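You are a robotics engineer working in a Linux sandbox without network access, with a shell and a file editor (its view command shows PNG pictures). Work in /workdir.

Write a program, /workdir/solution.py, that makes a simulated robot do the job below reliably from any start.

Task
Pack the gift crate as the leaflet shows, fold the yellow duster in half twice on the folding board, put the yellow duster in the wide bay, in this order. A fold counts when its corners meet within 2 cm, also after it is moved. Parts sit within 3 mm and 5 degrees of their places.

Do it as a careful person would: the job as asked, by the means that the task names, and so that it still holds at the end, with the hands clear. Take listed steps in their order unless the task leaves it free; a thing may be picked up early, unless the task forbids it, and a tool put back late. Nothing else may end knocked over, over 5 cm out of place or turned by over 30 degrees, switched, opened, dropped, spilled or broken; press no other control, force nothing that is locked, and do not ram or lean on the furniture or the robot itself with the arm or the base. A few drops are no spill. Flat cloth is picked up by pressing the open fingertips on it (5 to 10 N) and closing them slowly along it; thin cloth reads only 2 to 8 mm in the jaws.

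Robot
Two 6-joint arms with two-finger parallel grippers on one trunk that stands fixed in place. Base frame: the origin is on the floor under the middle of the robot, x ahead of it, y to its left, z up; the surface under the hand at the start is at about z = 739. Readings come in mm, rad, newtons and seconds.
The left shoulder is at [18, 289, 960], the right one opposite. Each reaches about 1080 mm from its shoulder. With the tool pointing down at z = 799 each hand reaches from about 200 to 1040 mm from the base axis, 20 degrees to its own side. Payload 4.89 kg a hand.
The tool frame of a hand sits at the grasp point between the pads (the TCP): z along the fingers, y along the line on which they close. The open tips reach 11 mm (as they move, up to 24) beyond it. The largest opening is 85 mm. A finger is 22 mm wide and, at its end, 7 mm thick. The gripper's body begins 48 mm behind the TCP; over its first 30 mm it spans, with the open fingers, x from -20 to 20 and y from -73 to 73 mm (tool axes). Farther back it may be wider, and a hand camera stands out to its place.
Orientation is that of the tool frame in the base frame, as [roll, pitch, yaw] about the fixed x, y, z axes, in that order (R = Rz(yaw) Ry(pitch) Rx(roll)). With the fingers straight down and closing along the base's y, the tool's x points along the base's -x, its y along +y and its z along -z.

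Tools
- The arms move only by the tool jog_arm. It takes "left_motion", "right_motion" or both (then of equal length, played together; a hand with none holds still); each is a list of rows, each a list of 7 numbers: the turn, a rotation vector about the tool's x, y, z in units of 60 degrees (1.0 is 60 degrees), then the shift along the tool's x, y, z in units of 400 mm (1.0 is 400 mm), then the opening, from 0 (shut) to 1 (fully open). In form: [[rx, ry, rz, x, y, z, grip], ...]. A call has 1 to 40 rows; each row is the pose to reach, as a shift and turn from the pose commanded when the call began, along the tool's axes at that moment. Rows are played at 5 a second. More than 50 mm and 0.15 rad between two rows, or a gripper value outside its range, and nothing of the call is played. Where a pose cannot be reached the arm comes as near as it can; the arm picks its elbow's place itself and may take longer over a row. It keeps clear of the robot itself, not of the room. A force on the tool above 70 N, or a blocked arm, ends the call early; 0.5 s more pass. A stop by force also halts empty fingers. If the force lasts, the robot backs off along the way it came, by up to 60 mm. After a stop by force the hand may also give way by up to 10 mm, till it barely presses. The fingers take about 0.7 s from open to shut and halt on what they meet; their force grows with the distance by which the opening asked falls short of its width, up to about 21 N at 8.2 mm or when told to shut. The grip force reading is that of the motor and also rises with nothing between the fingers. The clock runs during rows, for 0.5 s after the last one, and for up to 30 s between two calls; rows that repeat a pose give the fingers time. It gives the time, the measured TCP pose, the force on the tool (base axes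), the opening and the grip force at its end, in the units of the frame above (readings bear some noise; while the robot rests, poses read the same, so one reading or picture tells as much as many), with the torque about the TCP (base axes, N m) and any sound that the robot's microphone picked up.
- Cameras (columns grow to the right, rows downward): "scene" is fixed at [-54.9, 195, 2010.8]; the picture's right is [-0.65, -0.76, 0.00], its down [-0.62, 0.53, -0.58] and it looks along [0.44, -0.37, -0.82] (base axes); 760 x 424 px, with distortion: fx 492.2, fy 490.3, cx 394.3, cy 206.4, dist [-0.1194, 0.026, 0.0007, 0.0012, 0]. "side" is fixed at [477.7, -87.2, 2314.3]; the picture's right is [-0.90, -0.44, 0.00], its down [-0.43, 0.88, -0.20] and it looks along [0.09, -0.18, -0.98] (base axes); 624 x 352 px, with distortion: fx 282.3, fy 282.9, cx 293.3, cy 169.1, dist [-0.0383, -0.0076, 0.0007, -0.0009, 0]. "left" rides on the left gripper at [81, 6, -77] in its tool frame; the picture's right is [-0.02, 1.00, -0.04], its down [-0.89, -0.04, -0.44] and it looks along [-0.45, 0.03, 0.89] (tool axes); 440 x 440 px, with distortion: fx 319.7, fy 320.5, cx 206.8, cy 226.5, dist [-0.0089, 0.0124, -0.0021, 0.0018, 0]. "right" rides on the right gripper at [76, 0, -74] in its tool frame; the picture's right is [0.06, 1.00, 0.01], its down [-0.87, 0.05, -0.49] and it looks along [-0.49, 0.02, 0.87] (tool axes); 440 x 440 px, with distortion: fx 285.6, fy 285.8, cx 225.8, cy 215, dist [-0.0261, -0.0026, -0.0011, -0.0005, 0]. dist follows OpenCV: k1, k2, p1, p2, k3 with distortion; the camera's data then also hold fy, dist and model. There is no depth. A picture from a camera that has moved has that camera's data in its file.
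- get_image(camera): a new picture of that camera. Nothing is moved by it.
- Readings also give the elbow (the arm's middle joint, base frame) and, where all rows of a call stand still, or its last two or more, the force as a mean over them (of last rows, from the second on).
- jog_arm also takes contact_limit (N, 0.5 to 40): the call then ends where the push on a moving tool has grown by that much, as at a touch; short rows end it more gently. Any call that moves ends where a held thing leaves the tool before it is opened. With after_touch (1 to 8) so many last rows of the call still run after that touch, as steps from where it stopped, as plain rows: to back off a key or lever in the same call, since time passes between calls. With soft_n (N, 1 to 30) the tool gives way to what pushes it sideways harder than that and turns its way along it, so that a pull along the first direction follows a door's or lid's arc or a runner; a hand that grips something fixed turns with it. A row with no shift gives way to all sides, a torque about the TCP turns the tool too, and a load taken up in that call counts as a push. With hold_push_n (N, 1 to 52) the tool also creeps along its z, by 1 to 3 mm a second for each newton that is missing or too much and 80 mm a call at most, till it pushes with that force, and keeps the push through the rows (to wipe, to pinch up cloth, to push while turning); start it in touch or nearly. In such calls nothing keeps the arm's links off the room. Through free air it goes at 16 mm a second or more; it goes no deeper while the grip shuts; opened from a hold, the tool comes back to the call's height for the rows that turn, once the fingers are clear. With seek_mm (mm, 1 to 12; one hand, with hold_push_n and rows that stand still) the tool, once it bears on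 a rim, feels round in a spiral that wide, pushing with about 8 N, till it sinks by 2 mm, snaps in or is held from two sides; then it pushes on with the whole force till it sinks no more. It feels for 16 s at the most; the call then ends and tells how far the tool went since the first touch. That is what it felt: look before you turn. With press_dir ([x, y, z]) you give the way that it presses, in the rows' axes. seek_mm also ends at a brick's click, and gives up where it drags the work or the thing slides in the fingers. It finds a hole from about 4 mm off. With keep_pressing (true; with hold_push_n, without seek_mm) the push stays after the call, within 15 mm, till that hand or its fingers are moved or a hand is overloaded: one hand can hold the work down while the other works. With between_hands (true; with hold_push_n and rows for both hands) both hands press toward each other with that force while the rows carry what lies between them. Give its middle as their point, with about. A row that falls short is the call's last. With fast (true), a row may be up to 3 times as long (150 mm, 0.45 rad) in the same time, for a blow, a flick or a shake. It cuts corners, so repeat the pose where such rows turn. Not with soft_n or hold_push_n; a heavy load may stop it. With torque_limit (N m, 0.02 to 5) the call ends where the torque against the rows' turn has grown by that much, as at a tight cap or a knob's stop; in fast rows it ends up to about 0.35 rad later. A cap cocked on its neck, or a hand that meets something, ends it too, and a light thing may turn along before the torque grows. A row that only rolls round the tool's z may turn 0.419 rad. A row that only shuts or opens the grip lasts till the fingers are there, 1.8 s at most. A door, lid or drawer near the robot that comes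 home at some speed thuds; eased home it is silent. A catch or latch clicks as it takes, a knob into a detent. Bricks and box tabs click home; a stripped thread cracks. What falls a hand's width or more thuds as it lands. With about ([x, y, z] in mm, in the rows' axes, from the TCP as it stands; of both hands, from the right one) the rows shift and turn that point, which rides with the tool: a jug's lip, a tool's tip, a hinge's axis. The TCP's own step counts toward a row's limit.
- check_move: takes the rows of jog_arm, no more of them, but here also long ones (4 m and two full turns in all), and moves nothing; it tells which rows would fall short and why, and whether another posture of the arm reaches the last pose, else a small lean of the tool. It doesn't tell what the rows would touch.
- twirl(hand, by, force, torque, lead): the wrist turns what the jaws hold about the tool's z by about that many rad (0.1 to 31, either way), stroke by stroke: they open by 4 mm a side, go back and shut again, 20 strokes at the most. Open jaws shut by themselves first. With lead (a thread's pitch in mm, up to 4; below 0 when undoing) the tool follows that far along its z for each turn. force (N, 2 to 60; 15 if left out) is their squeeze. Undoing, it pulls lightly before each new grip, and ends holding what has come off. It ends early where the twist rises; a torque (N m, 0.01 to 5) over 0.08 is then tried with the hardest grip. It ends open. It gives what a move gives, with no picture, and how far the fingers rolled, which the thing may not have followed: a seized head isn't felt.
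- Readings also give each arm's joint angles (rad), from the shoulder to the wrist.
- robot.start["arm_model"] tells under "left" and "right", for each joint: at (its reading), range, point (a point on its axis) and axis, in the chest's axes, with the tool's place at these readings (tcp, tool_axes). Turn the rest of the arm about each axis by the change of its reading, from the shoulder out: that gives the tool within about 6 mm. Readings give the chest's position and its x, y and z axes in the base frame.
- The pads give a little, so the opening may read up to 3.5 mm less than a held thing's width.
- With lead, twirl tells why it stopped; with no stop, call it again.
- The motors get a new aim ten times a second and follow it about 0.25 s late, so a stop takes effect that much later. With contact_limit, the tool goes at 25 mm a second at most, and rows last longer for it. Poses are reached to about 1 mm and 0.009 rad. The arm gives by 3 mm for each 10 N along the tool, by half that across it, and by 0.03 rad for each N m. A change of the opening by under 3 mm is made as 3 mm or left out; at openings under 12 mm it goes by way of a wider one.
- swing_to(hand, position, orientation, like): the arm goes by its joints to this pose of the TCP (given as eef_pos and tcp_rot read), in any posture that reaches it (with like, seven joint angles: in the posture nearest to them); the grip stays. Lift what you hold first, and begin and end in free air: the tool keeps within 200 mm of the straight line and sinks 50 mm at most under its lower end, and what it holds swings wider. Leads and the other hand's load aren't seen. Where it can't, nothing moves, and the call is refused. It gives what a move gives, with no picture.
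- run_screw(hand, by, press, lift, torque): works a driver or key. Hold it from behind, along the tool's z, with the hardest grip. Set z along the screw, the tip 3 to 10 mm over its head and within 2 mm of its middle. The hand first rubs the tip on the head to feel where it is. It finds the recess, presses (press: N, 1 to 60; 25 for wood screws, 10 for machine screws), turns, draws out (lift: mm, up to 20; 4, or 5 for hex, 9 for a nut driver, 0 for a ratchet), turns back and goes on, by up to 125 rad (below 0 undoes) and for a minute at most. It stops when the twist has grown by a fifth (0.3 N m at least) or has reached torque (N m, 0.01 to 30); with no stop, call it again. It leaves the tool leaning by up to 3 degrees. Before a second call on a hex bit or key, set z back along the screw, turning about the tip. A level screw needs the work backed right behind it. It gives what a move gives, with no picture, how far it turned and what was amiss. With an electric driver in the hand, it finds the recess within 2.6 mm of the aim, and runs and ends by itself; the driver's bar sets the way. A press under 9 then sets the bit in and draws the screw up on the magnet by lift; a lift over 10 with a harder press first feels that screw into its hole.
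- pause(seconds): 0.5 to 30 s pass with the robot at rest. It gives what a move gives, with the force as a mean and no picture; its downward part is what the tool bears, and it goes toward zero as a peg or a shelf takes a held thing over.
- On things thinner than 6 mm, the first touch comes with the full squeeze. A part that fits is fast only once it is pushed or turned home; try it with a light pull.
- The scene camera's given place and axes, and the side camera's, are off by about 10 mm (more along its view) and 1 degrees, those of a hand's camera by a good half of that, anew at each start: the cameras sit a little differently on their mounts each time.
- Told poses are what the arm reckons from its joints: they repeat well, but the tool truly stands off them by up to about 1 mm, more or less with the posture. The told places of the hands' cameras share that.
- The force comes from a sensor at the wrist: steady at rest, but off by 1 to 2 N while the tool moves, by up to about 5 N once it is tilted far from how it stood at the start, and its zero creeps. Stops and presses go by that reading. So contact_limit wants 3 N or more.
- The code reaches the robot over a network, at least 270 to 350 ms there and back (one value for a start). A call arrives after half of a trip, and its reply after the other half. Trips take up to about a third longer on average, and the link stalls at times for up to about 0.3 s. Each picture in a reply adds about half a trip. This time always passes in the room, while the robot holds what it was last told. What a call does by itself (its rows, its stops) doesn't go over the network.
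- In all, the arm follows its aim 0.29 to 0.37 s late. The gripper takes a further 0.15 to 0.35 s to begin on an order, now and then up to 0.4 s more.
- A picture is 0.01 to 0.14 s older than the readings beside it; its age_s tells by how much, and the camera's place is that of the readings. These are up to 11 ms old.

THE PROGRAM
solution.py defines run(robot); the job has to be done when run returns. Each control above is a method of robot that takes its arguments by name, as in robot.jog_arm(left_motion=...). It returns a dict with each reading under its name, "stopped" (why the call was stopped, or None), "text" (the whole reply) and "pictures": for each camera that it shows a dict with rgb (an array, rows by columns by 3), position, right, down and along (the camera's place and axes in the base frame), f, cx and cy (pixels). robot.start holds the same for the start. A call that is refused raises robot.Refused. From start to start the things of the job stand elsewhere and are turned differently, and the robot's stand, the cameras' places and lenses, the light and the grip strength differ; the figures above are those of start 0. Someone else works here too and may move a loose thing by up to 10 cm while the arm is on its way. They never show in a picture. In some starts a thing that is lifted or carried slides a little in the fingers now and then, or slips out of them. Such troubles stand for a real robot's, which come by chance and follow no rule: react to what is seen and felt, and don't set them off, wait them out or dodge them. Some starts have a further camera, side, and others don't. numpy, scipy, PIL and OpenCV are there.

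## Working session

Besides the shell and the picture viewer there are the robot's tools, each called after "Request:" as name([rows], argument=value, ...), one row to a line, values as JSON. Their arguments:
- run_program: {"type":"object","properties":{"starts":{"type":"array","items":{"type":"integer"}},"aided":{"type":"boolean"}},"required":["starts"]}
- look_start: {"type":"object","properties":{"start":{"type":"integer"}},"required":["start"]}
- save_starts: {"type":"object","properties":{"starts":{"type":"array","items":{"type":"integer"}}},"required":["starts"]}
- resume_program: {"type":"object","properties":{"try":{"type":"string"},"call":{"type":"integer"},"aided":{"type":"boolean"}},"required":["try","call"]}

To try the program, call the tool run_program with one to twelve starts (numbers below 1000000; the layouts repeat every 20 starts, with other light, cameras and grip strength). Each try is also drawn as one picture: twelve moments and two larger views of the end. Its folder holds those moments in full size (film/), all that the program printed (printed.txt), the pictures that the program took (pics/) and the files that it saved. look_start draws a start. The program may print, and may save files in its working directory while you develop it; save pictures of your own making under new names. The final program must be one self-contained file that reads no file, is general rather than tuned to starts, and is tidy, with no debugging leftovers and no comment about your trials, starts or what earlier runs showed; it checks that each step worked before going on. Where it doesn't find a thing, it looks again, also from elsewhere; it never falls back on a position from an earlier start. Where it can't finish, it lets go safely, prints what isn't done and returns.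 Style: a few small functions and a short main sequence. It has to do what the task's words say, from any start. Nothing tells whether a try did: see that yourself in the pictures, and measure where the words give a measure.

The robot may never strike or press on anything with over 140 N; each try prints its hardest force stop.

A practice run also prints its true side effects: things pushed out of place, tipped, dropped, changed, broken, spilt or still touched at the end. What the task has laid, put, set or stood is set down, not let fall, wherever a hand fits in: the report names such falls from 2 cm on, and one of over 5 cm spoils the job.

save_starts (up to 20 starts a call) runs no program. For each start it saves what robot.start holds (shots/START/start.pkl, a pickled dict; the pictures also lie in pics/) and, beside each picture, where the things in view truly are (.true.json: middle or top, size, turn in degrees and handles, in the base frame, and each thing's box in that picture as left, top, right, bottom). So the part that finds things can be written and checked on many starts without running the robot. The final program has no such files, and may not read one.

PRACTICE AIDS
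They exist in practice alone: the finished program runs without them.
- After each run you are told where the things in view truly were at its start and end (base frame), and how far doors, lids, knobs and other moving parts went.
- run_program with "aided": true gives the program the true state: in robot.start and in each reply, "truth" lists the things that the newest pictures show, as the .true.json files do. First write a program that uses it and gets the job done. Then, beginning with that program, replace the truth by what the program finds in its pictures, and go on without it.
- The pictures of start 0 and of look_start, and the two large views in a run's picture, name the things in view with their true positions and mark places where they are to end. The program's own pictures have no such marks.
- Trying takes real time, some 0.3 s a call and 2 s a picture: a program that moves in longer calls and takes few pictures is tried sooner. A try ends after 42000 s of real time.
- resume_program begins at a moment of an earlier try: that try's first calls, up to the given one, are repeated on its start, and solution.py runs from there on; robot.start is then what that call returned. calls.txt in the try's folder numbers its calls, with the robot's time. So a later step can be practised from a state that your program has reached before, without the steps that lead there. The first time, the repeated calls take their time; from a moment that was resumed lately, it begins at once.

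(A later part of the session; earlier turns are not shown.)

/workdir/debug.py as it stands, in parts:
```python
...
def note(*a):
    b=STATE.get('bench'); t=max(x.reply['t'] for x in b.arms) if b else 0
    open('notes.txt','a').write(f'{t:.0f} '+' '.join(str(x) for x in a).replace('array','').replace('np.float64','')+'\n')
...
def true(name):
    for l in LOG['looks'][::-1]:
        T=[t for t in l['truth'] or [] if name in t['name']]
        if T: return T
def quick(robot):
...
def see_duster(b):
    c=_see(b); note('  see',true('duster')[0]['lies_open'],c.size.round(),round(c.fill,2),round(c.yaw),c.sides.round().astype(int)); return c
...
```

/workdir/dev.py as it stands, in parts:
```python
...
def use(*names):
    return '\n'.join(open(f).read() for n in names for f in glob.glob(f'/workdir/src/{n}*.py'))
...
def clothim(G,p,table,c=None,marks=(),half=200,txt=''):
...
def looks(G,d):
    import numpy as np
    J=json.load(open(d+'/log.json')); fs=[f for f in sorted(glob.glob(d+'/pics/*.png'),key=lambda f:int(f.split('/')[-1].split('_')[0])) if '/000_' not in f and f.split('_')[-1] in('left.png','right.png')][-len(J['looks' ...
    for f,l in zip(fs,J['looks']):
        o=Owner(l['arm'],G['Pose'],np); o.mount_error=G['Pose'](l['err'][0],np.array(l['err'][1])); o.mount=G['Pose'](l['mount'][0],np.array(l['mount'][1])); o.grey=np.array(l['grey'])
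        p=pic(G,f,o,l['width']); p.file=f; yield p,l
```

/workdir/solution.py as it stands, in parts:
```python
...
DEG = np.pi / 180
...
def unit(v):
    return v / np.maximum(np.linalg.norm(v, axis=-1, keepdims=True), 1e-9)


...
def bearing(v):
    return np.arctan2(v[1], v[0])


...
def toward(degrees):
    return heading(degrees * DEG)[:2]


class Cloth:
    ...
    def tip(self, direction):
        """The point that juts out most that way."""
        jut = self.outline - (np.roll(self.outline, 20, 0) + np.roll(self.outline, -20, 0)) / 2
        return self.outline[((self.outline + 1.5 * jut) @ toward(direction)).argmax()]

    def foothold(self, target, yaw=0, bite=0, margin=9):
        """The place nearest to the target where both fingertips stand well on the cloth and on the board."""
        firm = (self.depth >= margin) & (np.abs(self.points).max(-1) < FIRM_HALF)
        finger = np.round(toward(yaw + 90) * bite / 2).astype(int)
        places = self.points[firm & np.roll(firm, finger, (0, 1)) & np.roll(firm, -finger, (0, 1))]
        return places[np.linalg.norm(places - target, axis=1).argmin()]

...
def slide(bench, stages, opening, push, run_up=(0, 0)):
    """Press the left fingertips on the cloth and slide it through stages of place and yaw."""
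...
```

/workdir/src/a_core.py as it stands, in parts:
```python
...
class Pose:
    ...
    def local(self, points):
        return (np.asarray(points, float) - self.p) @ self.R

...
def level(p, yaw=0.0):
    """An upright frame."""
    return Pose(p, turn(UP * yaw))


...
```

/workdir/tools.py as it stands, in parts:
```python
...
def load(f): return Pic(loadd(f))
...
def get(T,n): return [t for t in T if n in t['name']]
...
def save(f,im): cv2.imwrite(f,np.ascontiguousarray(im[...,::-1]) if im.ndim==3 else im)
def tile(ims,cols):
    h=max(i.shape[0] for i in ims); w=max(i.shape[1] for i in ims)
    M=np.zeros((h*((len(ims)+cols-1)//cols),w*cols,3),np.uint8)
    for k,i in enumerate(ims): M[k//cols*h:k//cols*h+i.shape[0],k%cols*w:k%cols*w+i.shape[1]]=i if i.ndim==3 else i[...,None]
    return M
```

```bash
cd /workdir && cat t_cloth.py t_x.py
```

```text
from dev import *
exec(use('a_','b_','c_','g_'))
rows=[]; sc=float(sys.argv[1]); last=int(sys.argv[2])
for d in sys.argv[3:]:
    s=d.split('start')[1]; ims=[]
    for p,l in looks(globals(),d):
        if not any('duster' in n for n in l['by']): continue
        table=level(l['table'][:3],l['table'][3]); T=get(l['truth'] or [],'duster'); C=table.local(T[0]['own_corners']) if T else np.zeros((0,3)); op=T[0]['lies_open'] if T else ''
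        if l['width']<50: ims.append(p.rgb[::-1,::-1][20:420,20:420])
        elif 'see_duster' not in l['by']: o=np.array([-60,-285,0]); ims.append(cv2.resize(clothim(globals(),p,table@Pose(o),None,C-o,140,txt=f'bay {op}'),(400,400)))
        else:
            try: c=Cloth(p,table,[Box(table,[-300,-500,0],[300,-175,50])])
            except Failed: c=None
            ims.append(clothim(globals(),p,table,c,C,txt=f'{s} t{l["t"]:.0f} {op} {c.area//100 if c else 0}'))
    rows+=ims[-last:]
save('v/a.png',cv2.resize(tile(rows,min(len(rows),int(1600/400/sc))),None,fx=sc,fy=sc,interpolation=cv2.INTER_AREA))
from dev import *
exec(use('a_','b_','c_','g_'))
ims=[]
for d in sys.argv[1:]:
    p,l=next((p,l) for p,l in looks(globals(),d) if 'see_duster' in l['by'])
    table=level(l['table'][:3],l['table'][3]); T=get(l['truth'],'duster')[0]; C=table.local(T['own_corners'])
    im=clothim(globals(),p,table,None,C,txt=''); im=cv2.resize(im[50:350,60:340],None,fx=1.15,fy=1.15,interpolation=cv2.INTER_CUBIC); cv2.putText(im,d.split('start')[1]+' '+str(C[:,2].round().astype(int)),(3,335),0,.6,(0,0,0),2); ims.append(im)
save('v/a.png',tile(ims,5))
```

```bash
cd /workdir && cat src/e_bench.py && ls runs | tail -30
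```

```text
# ---------------------------------------------------------------- getting about

CRATE_AREA, RACK_AREA = [30, -285, 25], [104, -509, 35]  # where to look, in table axes
GOODS_AREA, LEAFLET_AREA = [-90, -530, 35], [300, -440, 95]


class Bench:
    """The two arms, and what is known about the table and the things on it."""

    def __init__(self, robot):
        self.robot = robot
        self.arms = self.left, self.right = Arm(robot, "left"), Arm(robot, "right")
        self.table = self.crate = None
        self.parts, self.packed = kit(), []

    def other(self, arm):
        return self.right if arm is self.left else self.left

    def others(self, part):
        return [thing for thing in (self.crate, *self.parts) if thing is not part and thing.pose]

    def ahead(self, arm, point):
        """The direction from the arm's shoulder to a point, in degrees from the table's x."""
        return (bearing(point - arm.base) - self.table.yaw) / DEG

    def furniture(self):
        """The shelf beside the table, the wall behind it and the room that the leaflet may take."""
        return [Box(self.table, [65, -1500, -700], [600, -688, 1200]),
                Box(self.table, [490, -1500, -700], [900, 1500, 1200]),
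                Box(self.table @ Pose([215, -285, 0], turn([0, 0.62, 0])), [0, -260, 0], [200, 260, 345])]

    def room(self, arm, pose):
        """How far the arm stays from the furniture."""
        spheres, hand = arm.spheres(pose), pose(hand_points(60))
        return min(min(box.distance(spheres).min() - 45, box.distance(hand).min() + 15) for box in self.furniture())

    def aloft(self, pose, height):
        """The pose, raised if need be till all of the hand is this high over the table."""
        return pose + UP * max(0, self.table.p[2] + height - pose(hand_points(0))[:, 2].min())

    def route(self, arm, start, goal, height):
        """Stops on a way over the things on the table that keeps off the furniture, or None."""
        up, over = (within_reach(arm, self.aloft(pose, height)) for pose in (start, goal))
        front = self.table([-130, -330, height + 70])
        for detour in ([], [Pose(front, up.R)], [Pose(front, over.R)], [Pose(front, up.R), Pose(front, over.R)]):
            stops = [start, up, *detour, over, goal]
            poses = [pose for a, b in zip(stops, stops[1:]) for pose in arm.line(a, b, arm.steps(a, b, BRISK))]
            least = min(20, self.room(arm, start) - 2)
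            if all(arm.reaches(pose, slack=1) and self.room(arm, pose) > least for pose in poses):
                return poses
        return None

    def travel(self, arm, goal, opening=None, height=115, step=BRISK):
        """Go to a pose in free air; the other arm makes way. Returns why the arm stopped early, or None."""
        poses = self.route(arm, arm.pose, goal, height)
        if poses is None:
            raise Failed(f"the {arm.name} arm has no free way")
        if self.crowded(arm, poses):
            self.park(self.other(arm))
        return arm.move(*poses, opening=opening, step=step + 0.01 * (step > SLOW))

    def crowded(self, arm, poses):
        other = self.other(arm)
        theirs = np.vstack([other.spheres(other.pose), other.pose.p])
        ours = np.vstack([np.vstack([arm.spheres(pose), pose.p]) for pose in poses])
        return np.linalg.norm(ours[:, None] - theirs, axis=-1).min() < 200 and not self.parked(other)

    def parked(self, arm):
        return np.linalg.norm(arm.pose.p - arm.rest.p) < 20

    def park(self, arm):
        if not self.parked(arm):
            arm.move(*(self.route(arm, arm.pose, arm.rest, 130) or [self.aloft(arm.pose, 130)]), step=BRISK + 0.01)

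    def view(self, arm, target, distance, yaw, slant, height=105):
        """A picture of a place given in table axes, from near the direction asked for, or None."""
        for more in (0, 8, 16, 24):
            pose = arm.viewpoint(self.table(target), distance, self.table.yaw + yaw * DEG, (slant + more) * DEG)
            pose = self.aloft(pose, height)
            if arm.reaches(pose) and self.room(arm, pose) > 35 and self.route(arm, arm.pose, pose, height):
                self.travel(arm, pose, None, height)
                return arm.look()
        return None

    def views(self, arm, target, directions):
        pictures = [self.view(arm, target, *direction) for direction in directions]
        return [picture for picture in pictures if picture]


def find_table(bench):
    """Place the table by its folding board, seen from above; look further round if it isn't under the left hand."""
    arm, rough_z = bench.left, 740
    pictures = [arm.picture]
    places = [[550, 300, rough_z], [550, 500, rough_z], [650, 150, rough_z], [450, 350, rough_z]]
    for place in places:
        table, clearness = spot_board(pictures, rough_z)
        poses = [arm.viewpoint(table.p if clearness > 0.3 else place, 420, 0, slant * DEG) for slant in (0, 10, 20, 30)]
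        pose = next(filter(arm.reaches, poses), poses[-1])
        if bench.crowded(arm, [pose]):
            bench.right.move(bench.right.pose + [350 - bench.right.pose.p[0], 0, 0])
        arm.move(pose, step=BRISK)
        pictures.append(arm.look())
        table, clearness = spot_board(pictures[-1:], rough_z)
        if clearness > 0.55:
            bench.table = fit_board(pictures, table)
            return pictures
    raise Failed("the folding board is not to be seen")


def circle_crate(bench, arm):
    """Pictures of the crate's part of the table from all round."""
    ahead = bench.ahead(arm, bench.table(CRATE_AREA))
    return bench.views(arm, CRATE_AREA, [(330, ahead - 100, 10), (300, ahead - 60, 38), (400, ahead - 20, 5),
                                         (330, ahead + 20, 40), (280, ahead + 60, 30), (330, ahead + 100, 10),
                                         (380, 0, 0)])
029_start18
029_start19
030_start20
030_start21
030_start22
030_start23
030_start24
030_start25
030_start26
030_start31
032_start26
033_start21
033_start23
033_start26
033_start27
033_start28
033_start29
033_start30
033_start32
034_start12
035_start1
035_start10
035_start13
035_start2
035_start7
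035_start8
036_start1
036_start10
036_start13
036_start8
```

```bash
cd /workdir && python3 t_x.py runs/035_start1 runs/035_start2 runs/035_start7 runs/035_start8 runs/035_start10 runs/035_start13 runs/007_start3 runs/007_start4 runs/007_start5 runs/007_start6 2>&1 | tail -3; python3 - <<'E'
import json
T=json.load(open('/workdir/shots/0/pics/'+[f for f in __import__('os').listdir('/workdir/shots/0/pics') if f.endswith('scene.true.json')][0]))
for t in (T if isinstance(T,list) else T.get('things',T)):
    if 'duster' in t['name'] or 'bay' in t['name']: print(t)
E
```

```text
    J=json.load(open(d+'/log.json')); fs=[f for f in sorted(glob.glob(d+'/pics/*.png'),key=lambda f:int(f.split('/')[-1].split('_')[0])) if '/000_' not in f and f.split('_')[-1] in('left.png','right.png')][-len(J['looks']):]
                ~~~~^^^^^^^^^^^^^^^
FileNotFoundError: [Errno 2] No such file or directory: 'runs/007_start3/log.json'
{'name': 'yellow duster', 'centre': [656.0, 206.0, 759.0], 'corners': [[746.0, 212.0, 750.0], [726.0, 296.0, 768.0], [583.0, 259.0, 744.0], [574.0, 132.0, 750.0]], 'top_z': 791.0, 'own_corners': [[726.0, 296.0, 768.0], [745.0, 225.0, 744.0], [578.0, 151.0, 744.0], [647.0, 267.0, 749.0]], 'lies_open': 0.32, 'box': [190, 297, 271, 352]}
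{'name': 'wide bay', 'top': [579.0, -21.0, 744.0], 'size': [160.0, 161.0], 'yaw': -107.0}
```

```bash
cd /workdir && python3 t_x.py runs/035_start1 runs/035_start2 runs/035_start7 runs/035_start8 runs/035_start10 runs/035_start13 2>&1 | tail -3
```

```text
(no output)
```

View /workdir/v/a.png

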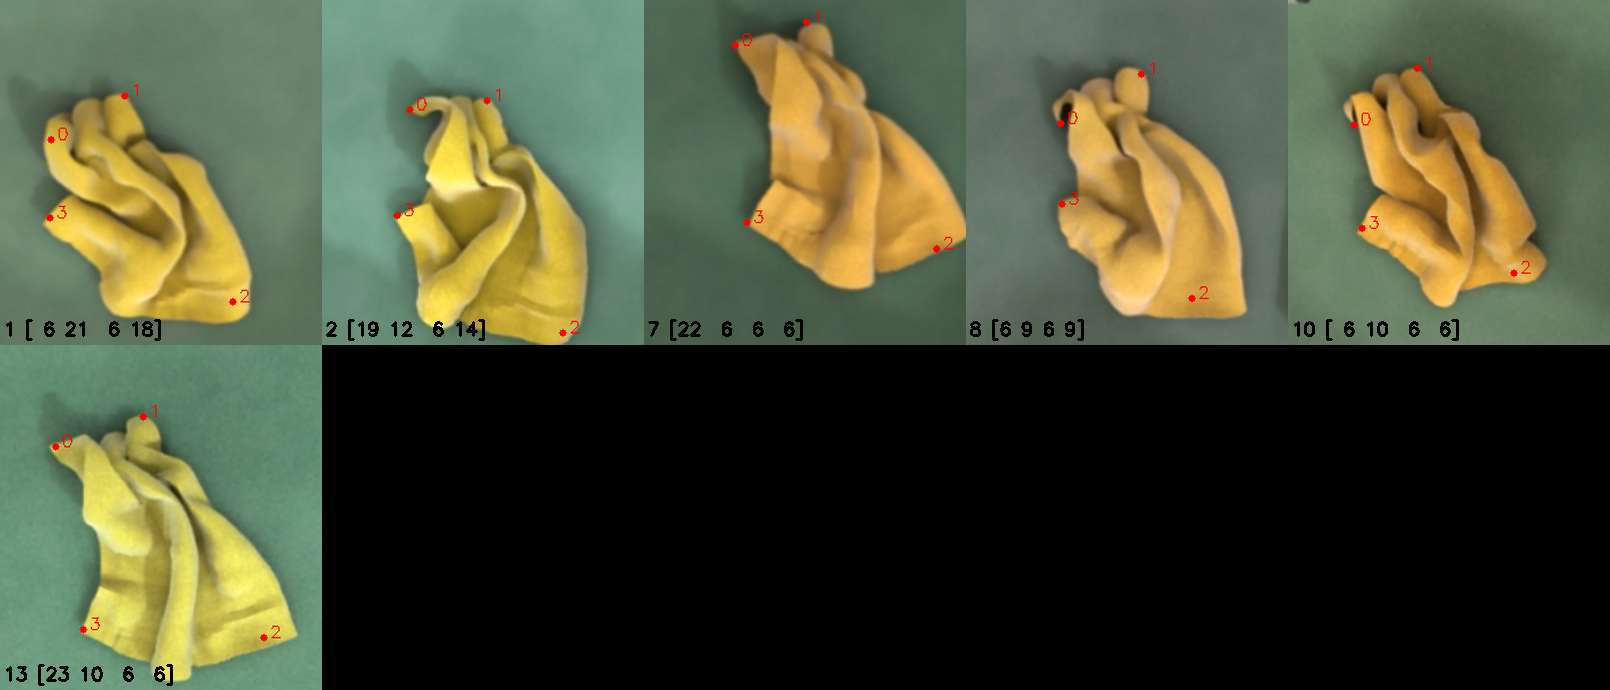

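```bash
cd /workdir
cat > t_sel.py <<'E'
# python3 t_sel.py SCALE COLS run:i,j ...   (indices into see_duster looks)
from dev import *
exec(use('a_','b_','c_','g_'))
ims=[]; sc=float(sys.argv[1]); cols=int(sys.argv[2])
for a in sys.argv[3:]:
    pat,idx=a.split(':')
    for d in sorted(glob.glob('runs/'+pat),key=lambda d:int(d.split('start')[1])):
        L=[(p,l) for p,l in looks(globals(),d) if 'see_duster' in l['by']]
        for i in (range(len(L)) if idx=='' else map(int,idx.split(','))):
            if not -len(L)<=i<len(L): ims.append(np.zeros((400,400,3),np.uint8)); continue
            p,l=L[i]; table=level(l['table'][:3],l['table'][3]); T=get(l['truth'] or [],'duster'); C=table.local(T[0]['own_corners']) if T else np.zeros((0,3))
            ims.append(clothim(globals(),p,table,None,C,txt=f'{d.split("start")[1]} #{i} t{l["t"]:.0f} {T[0]["lies_open"] if T else ""}'))
save('v/a.png',cv2.resize(tile(ims,cols),None,fx=sc,fy=sc,interpolation=cv2.INTER_AREA))
E
grep -c see runs/035_*/notes.txt; head -30 runs/035_start7/notes.txt; cat dev.py | head -70; python3 t_sel.py 0.8 5 '035*:0,1,2,3,4'
```

```text
runs/035_start1/notes.txt:16
runs/035_start10/notes.txt:14
runs/035_start13/notes.txt:14
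runs/035_start2/notes.txt:12
runs/035_start7/notes.txt:12
runs/035_start8/notes.txt:14
7   see 0.37 [256. 158.] 0.65 38 [237 108 221  76]
15   load 0 [ 5. 26.]
18   slid [ 0. -2. 10.]
23   see 0.48 [255. 206.] 0.66 38 [202 210 244 101]
33   load 1 [  4. -17.]
37   slid [1. 1. 4.]
43   see 0.53 [256. 211.] 0.73 -11 [221 210 248 109]
53   load 1 [  6. -10.]
56   slid [ 2. -1.  8.]
62   see 0.74 [270. 230.] 0.88 3 [260 223 248 185]
71   load 1 [ 8. 25.]
73   slid [-1.  3.  7.]
79   see 0.73 [268. 232.] 0.86 10 [261 227 243 177]
89   load 1 [12.  0.]
90   slid [-1. -2. 13.] [[135, 125, 6], [119, -51, 12], [-119, -61, 6], [-123, 132, 7]]
94   slid [-1.  1. 10.] [[163, -4, 5], [51, -95, 17], [-134, 45, 6], [-5, 185, 5]]
95   slid [1. 2. 7.] [[148, -67, 6], [18, -120, 17], [-124, 66, 6], [42, 160, 7]]
97 !! left stopped in row 2 (left hand): the held thing left the tool; the commanded pose is now the measured one [-1.1 -1.1 -4. ] back_off slide
102   see 0.69 [225. 259.] 0.87 29 [220 241 158 251]
110   load 0 [11. -1.]
114   slid [2. 0. 9.] [[-35, -68, 6], [-220, -145, -43], [-186, 76, -144], [-119, 163, 6]]
116   slid [2. 0. 8.] [[-36, -68, 6], [-221, -144, -45], [-192, 77, -146], [-120, 162, 6]]
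119   slid [-2.  0.  9.] [[122, -13, 6], [-89, -117, 23], [-226, 84, -11], [-7, 213, 1]]
121 !! left stopped in row 2 (left hand): the held thing left the tool; the commanded pose is now the measured one [ 0.4  0.2 -4.7] back_off slide
126   see 0.9 [270. 271.] 0.9 32 [252 240 242 257]
135   load 1 [11. -0.]
137   slid [-3.  1. 13.] [[157, -61, 6], [-74, -117, 24], [-162, 112, 6], [81, 182, 3]]
141   slid [0. 2. 8.] [[39, -139, 6], [-146, -4, 21], [-17, 196, 1], [142, 97, 7]]
143   slid [0. 2. 6.] [[-14, -159, 6], [-150, 33, 21], [47, 174, 6], [149, 42, 7]]
144 !! left stopped in row 2 (left hand): the held thing left the tool; the commanded pose is now the measured one [-1.4 -0.3 -4.2] back_off slide
import glob,json,pickle,sys,time
from tools import loadd,save,tile,get,grid
def use(*names):
    return '\n'.join(open(f).read() for n in names for f in glob.glob(f'/workdir/src/{n}*.py'))
class Owner:
    load=[]
    def __init__(s,name,Pose,np): s.name=name; s.mount_error=Pose(np.zeros(3))
def surveys():
    return {int(d.split('start')[1].split('/')[0]):d.rsplit('/',1)[0] for d in sorted(glob.glob('/workdir/runs/*/survey.json'))}
def survey(s,G,calibrated=True):
    import numpy as np,os
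    d=surveys()[s]; J=json.load(open(d+'/survey.json'))
    class Rb: start=pickle.load(open(f'/workdir/shots/{s}/start.pkl','rb'))
    arms={n:G['Arm'](Rb,n) for n in('left','right')}
    fs=[f for f in sorted(glob.glob(d+'/pics/*.png')) if '/000_' not in f]; pics=[]
    for f,tag in zip(fs,J['log']):
        n=f.split('_')[-1][:-4]; p=pic(G,f,arms[n]); p.tag=tag; p.arm=n; p.file=f; pics.append(p)
    c=f'/workdir/cal/{s}.pkl'
    if calibrated and os.path.exists(c):
        for n,(p,R) in pickle.load(open(c,'rb')).items(): arms[n].mount_error=G['Pose'](p,R)
    T=J['truth']; b=get(T,'folding')[0]
    return arms,pics,T,G['level'](np.add(b['top'],[0,0,-5]),np.radians(b['yaw']+90))
def pic(G,f,arm,width=85):
    d=loadd(f); arm.width=width; arm.pose=G['Picture'](d).told@arm.mount.inverse()
    return G['Picture'](d,arm)
def draw(p,segs,sc=2,col=(0,255,255),im=None):
    import cv2,numpy as np
    if im is None:
        im=cv2.resize(p.rgb,None,fx=sc,fy=sc,interpolation=cv2.INTER_CUBIC)
        cv2.drawContours(im,cv2.findContours(cv2.resize(p.clear,None,fx=sc,fy=sc).astype('u1'),1,1)[0],-1,(255,0,255),1)
    if len(segs):
        for a,b in ((p.pixels(np.array(segs))+.5)*sc-.5): cv2.line(im,tuple((a*16).astype(int)),tuple((b*16).astype(int)),col,1,cv2.LINE_AA,4)
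    return im
def clothim(G,p,table,c=None,marks=(),half=200,txt=''):
    import cv2,numpy as np
    t,ok=p.sample(table(G['sheet'](np.arange(half,-half,-1),np.arange(half,-half,-1),8))); im=np.exp(t)-12; im=np.uint8(np.clip(im*235/np.percentile(im[...,0],98),0,255))
    f=lambda q:(int(half-q[1]),int(half-q[0]))
    if c is not None:
        cv2.polylines(im,[np.array([f(q) for q in c.outline])],True,(0,255,255))
        for q in c.corners: cv2.circle(im,f(q),6,(0,0,255),2)
    for k,q in enumerate(marks): cv2.circle(im,f(q),3,(255,0,0),-1); cv2.putText(im,str(k),(f(q)[0]+5,f(q)[1]),0,.5,(255,0,0))
    cv2.putText(im,txt,(2,16),0,.6,(255,255,255),2)
    return im
def looks(G,d):
    import numpy as np
    J=json.load(open(d+'/log.json')); fs=[f for f in sorted(glob.glob(d+'/pics/*.png'),key=lambda f:int(f.split('/')[-1].split('_')[0])) if '/000_' not in f and f.split('_')[-1] in('left.png','right.png')][-len(J['looks']):]
    for f,l in zip(fs,J['looks']):
        o=Owner(l['arm'],G['Pose'],np); o.mount_error=G['Pose'](l['err'][0],np.array(l['err'][1])); o.mount=G['Pose'](l['mount'][0],np.array(l['mount'][1])); o.grey=np.array(l['grey'])
        p=pic(G,f,o,l['width']); p.file=f; yield p,l
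```

View /workdir/v/a.png

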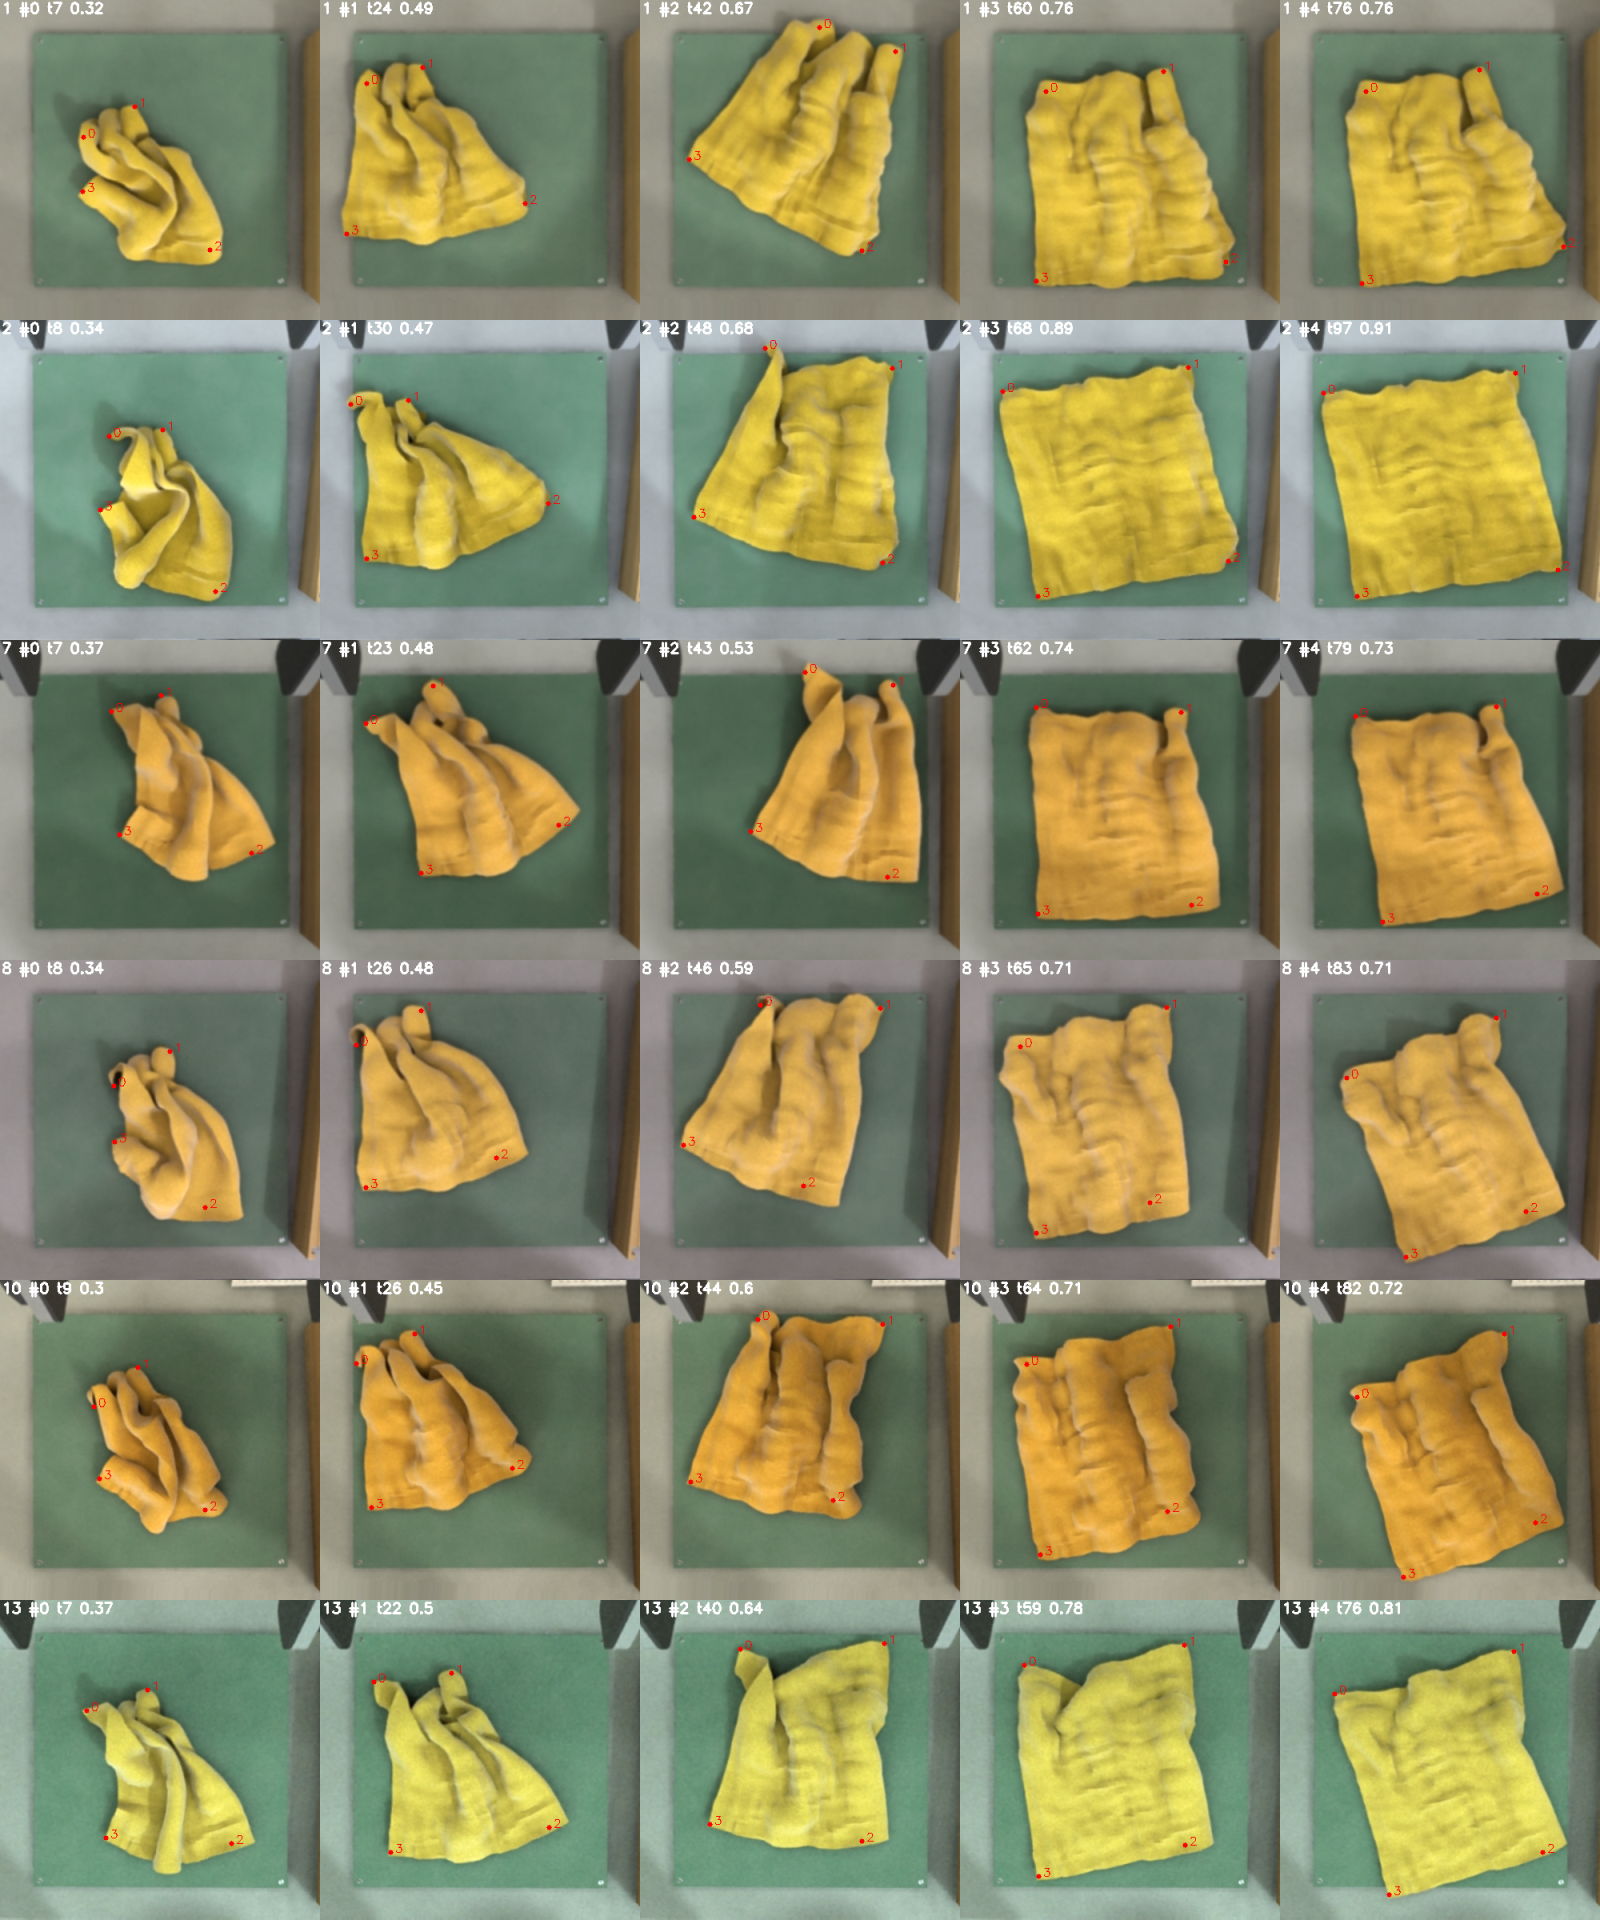

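```bash
cd /workdir
cat > ex14.py <<'E'

def edge_point(c,corner,dist,direction):
    o=c.outline[np.abs(np.linalg.norm(c.outline-corner,axis=1)-dist)<4]
    return o[(o@toward(direction)).argmax()]
def pull(b,c,tip,*way):
    p=c.foothold(tip,margin=11)
    return slide(b,[(p,0)]+[(np.array(w,float),0) for w in way],0,6)
@guarded
def run(robot):
    b=quick(robot); L,R=b.arms; s=STATE['s']
    c=see_duster(b); m=c.points[c.mask].mean(0)
    o=c.outline[c.outline[:,0]<m[0]+15]; c3=o[(o@toward(95)).argmax()]
    c=pull(b,c,c3,[-147,135])
    c3=c.tip(140); e=edge_point(c,c3,165,70)
    c=pull(b,c,e,[110,110],[145,50],[147,-60])
    c3=c.tip(75)
    c=pull(b,c,c3,[110,140])
    c3=c.tip(45); e=edge_point(c,c3,170,-20); d=unit(e-c3); yaw=bearing(d)/DEG+90; p=c3+125*d-45*toward(yaw)
    note('dangle',p.round(),round(yaw))
    c=slide(b,[(p,yaw),(np.array([0,10]),0),(np.array([-147,10]),0),(np.array([-147,10]),0),(np.array([85,0]),0)],80,14)
E
cat src/*.py debug.py ex14.py > solution.py
```

```text
(no output)
```

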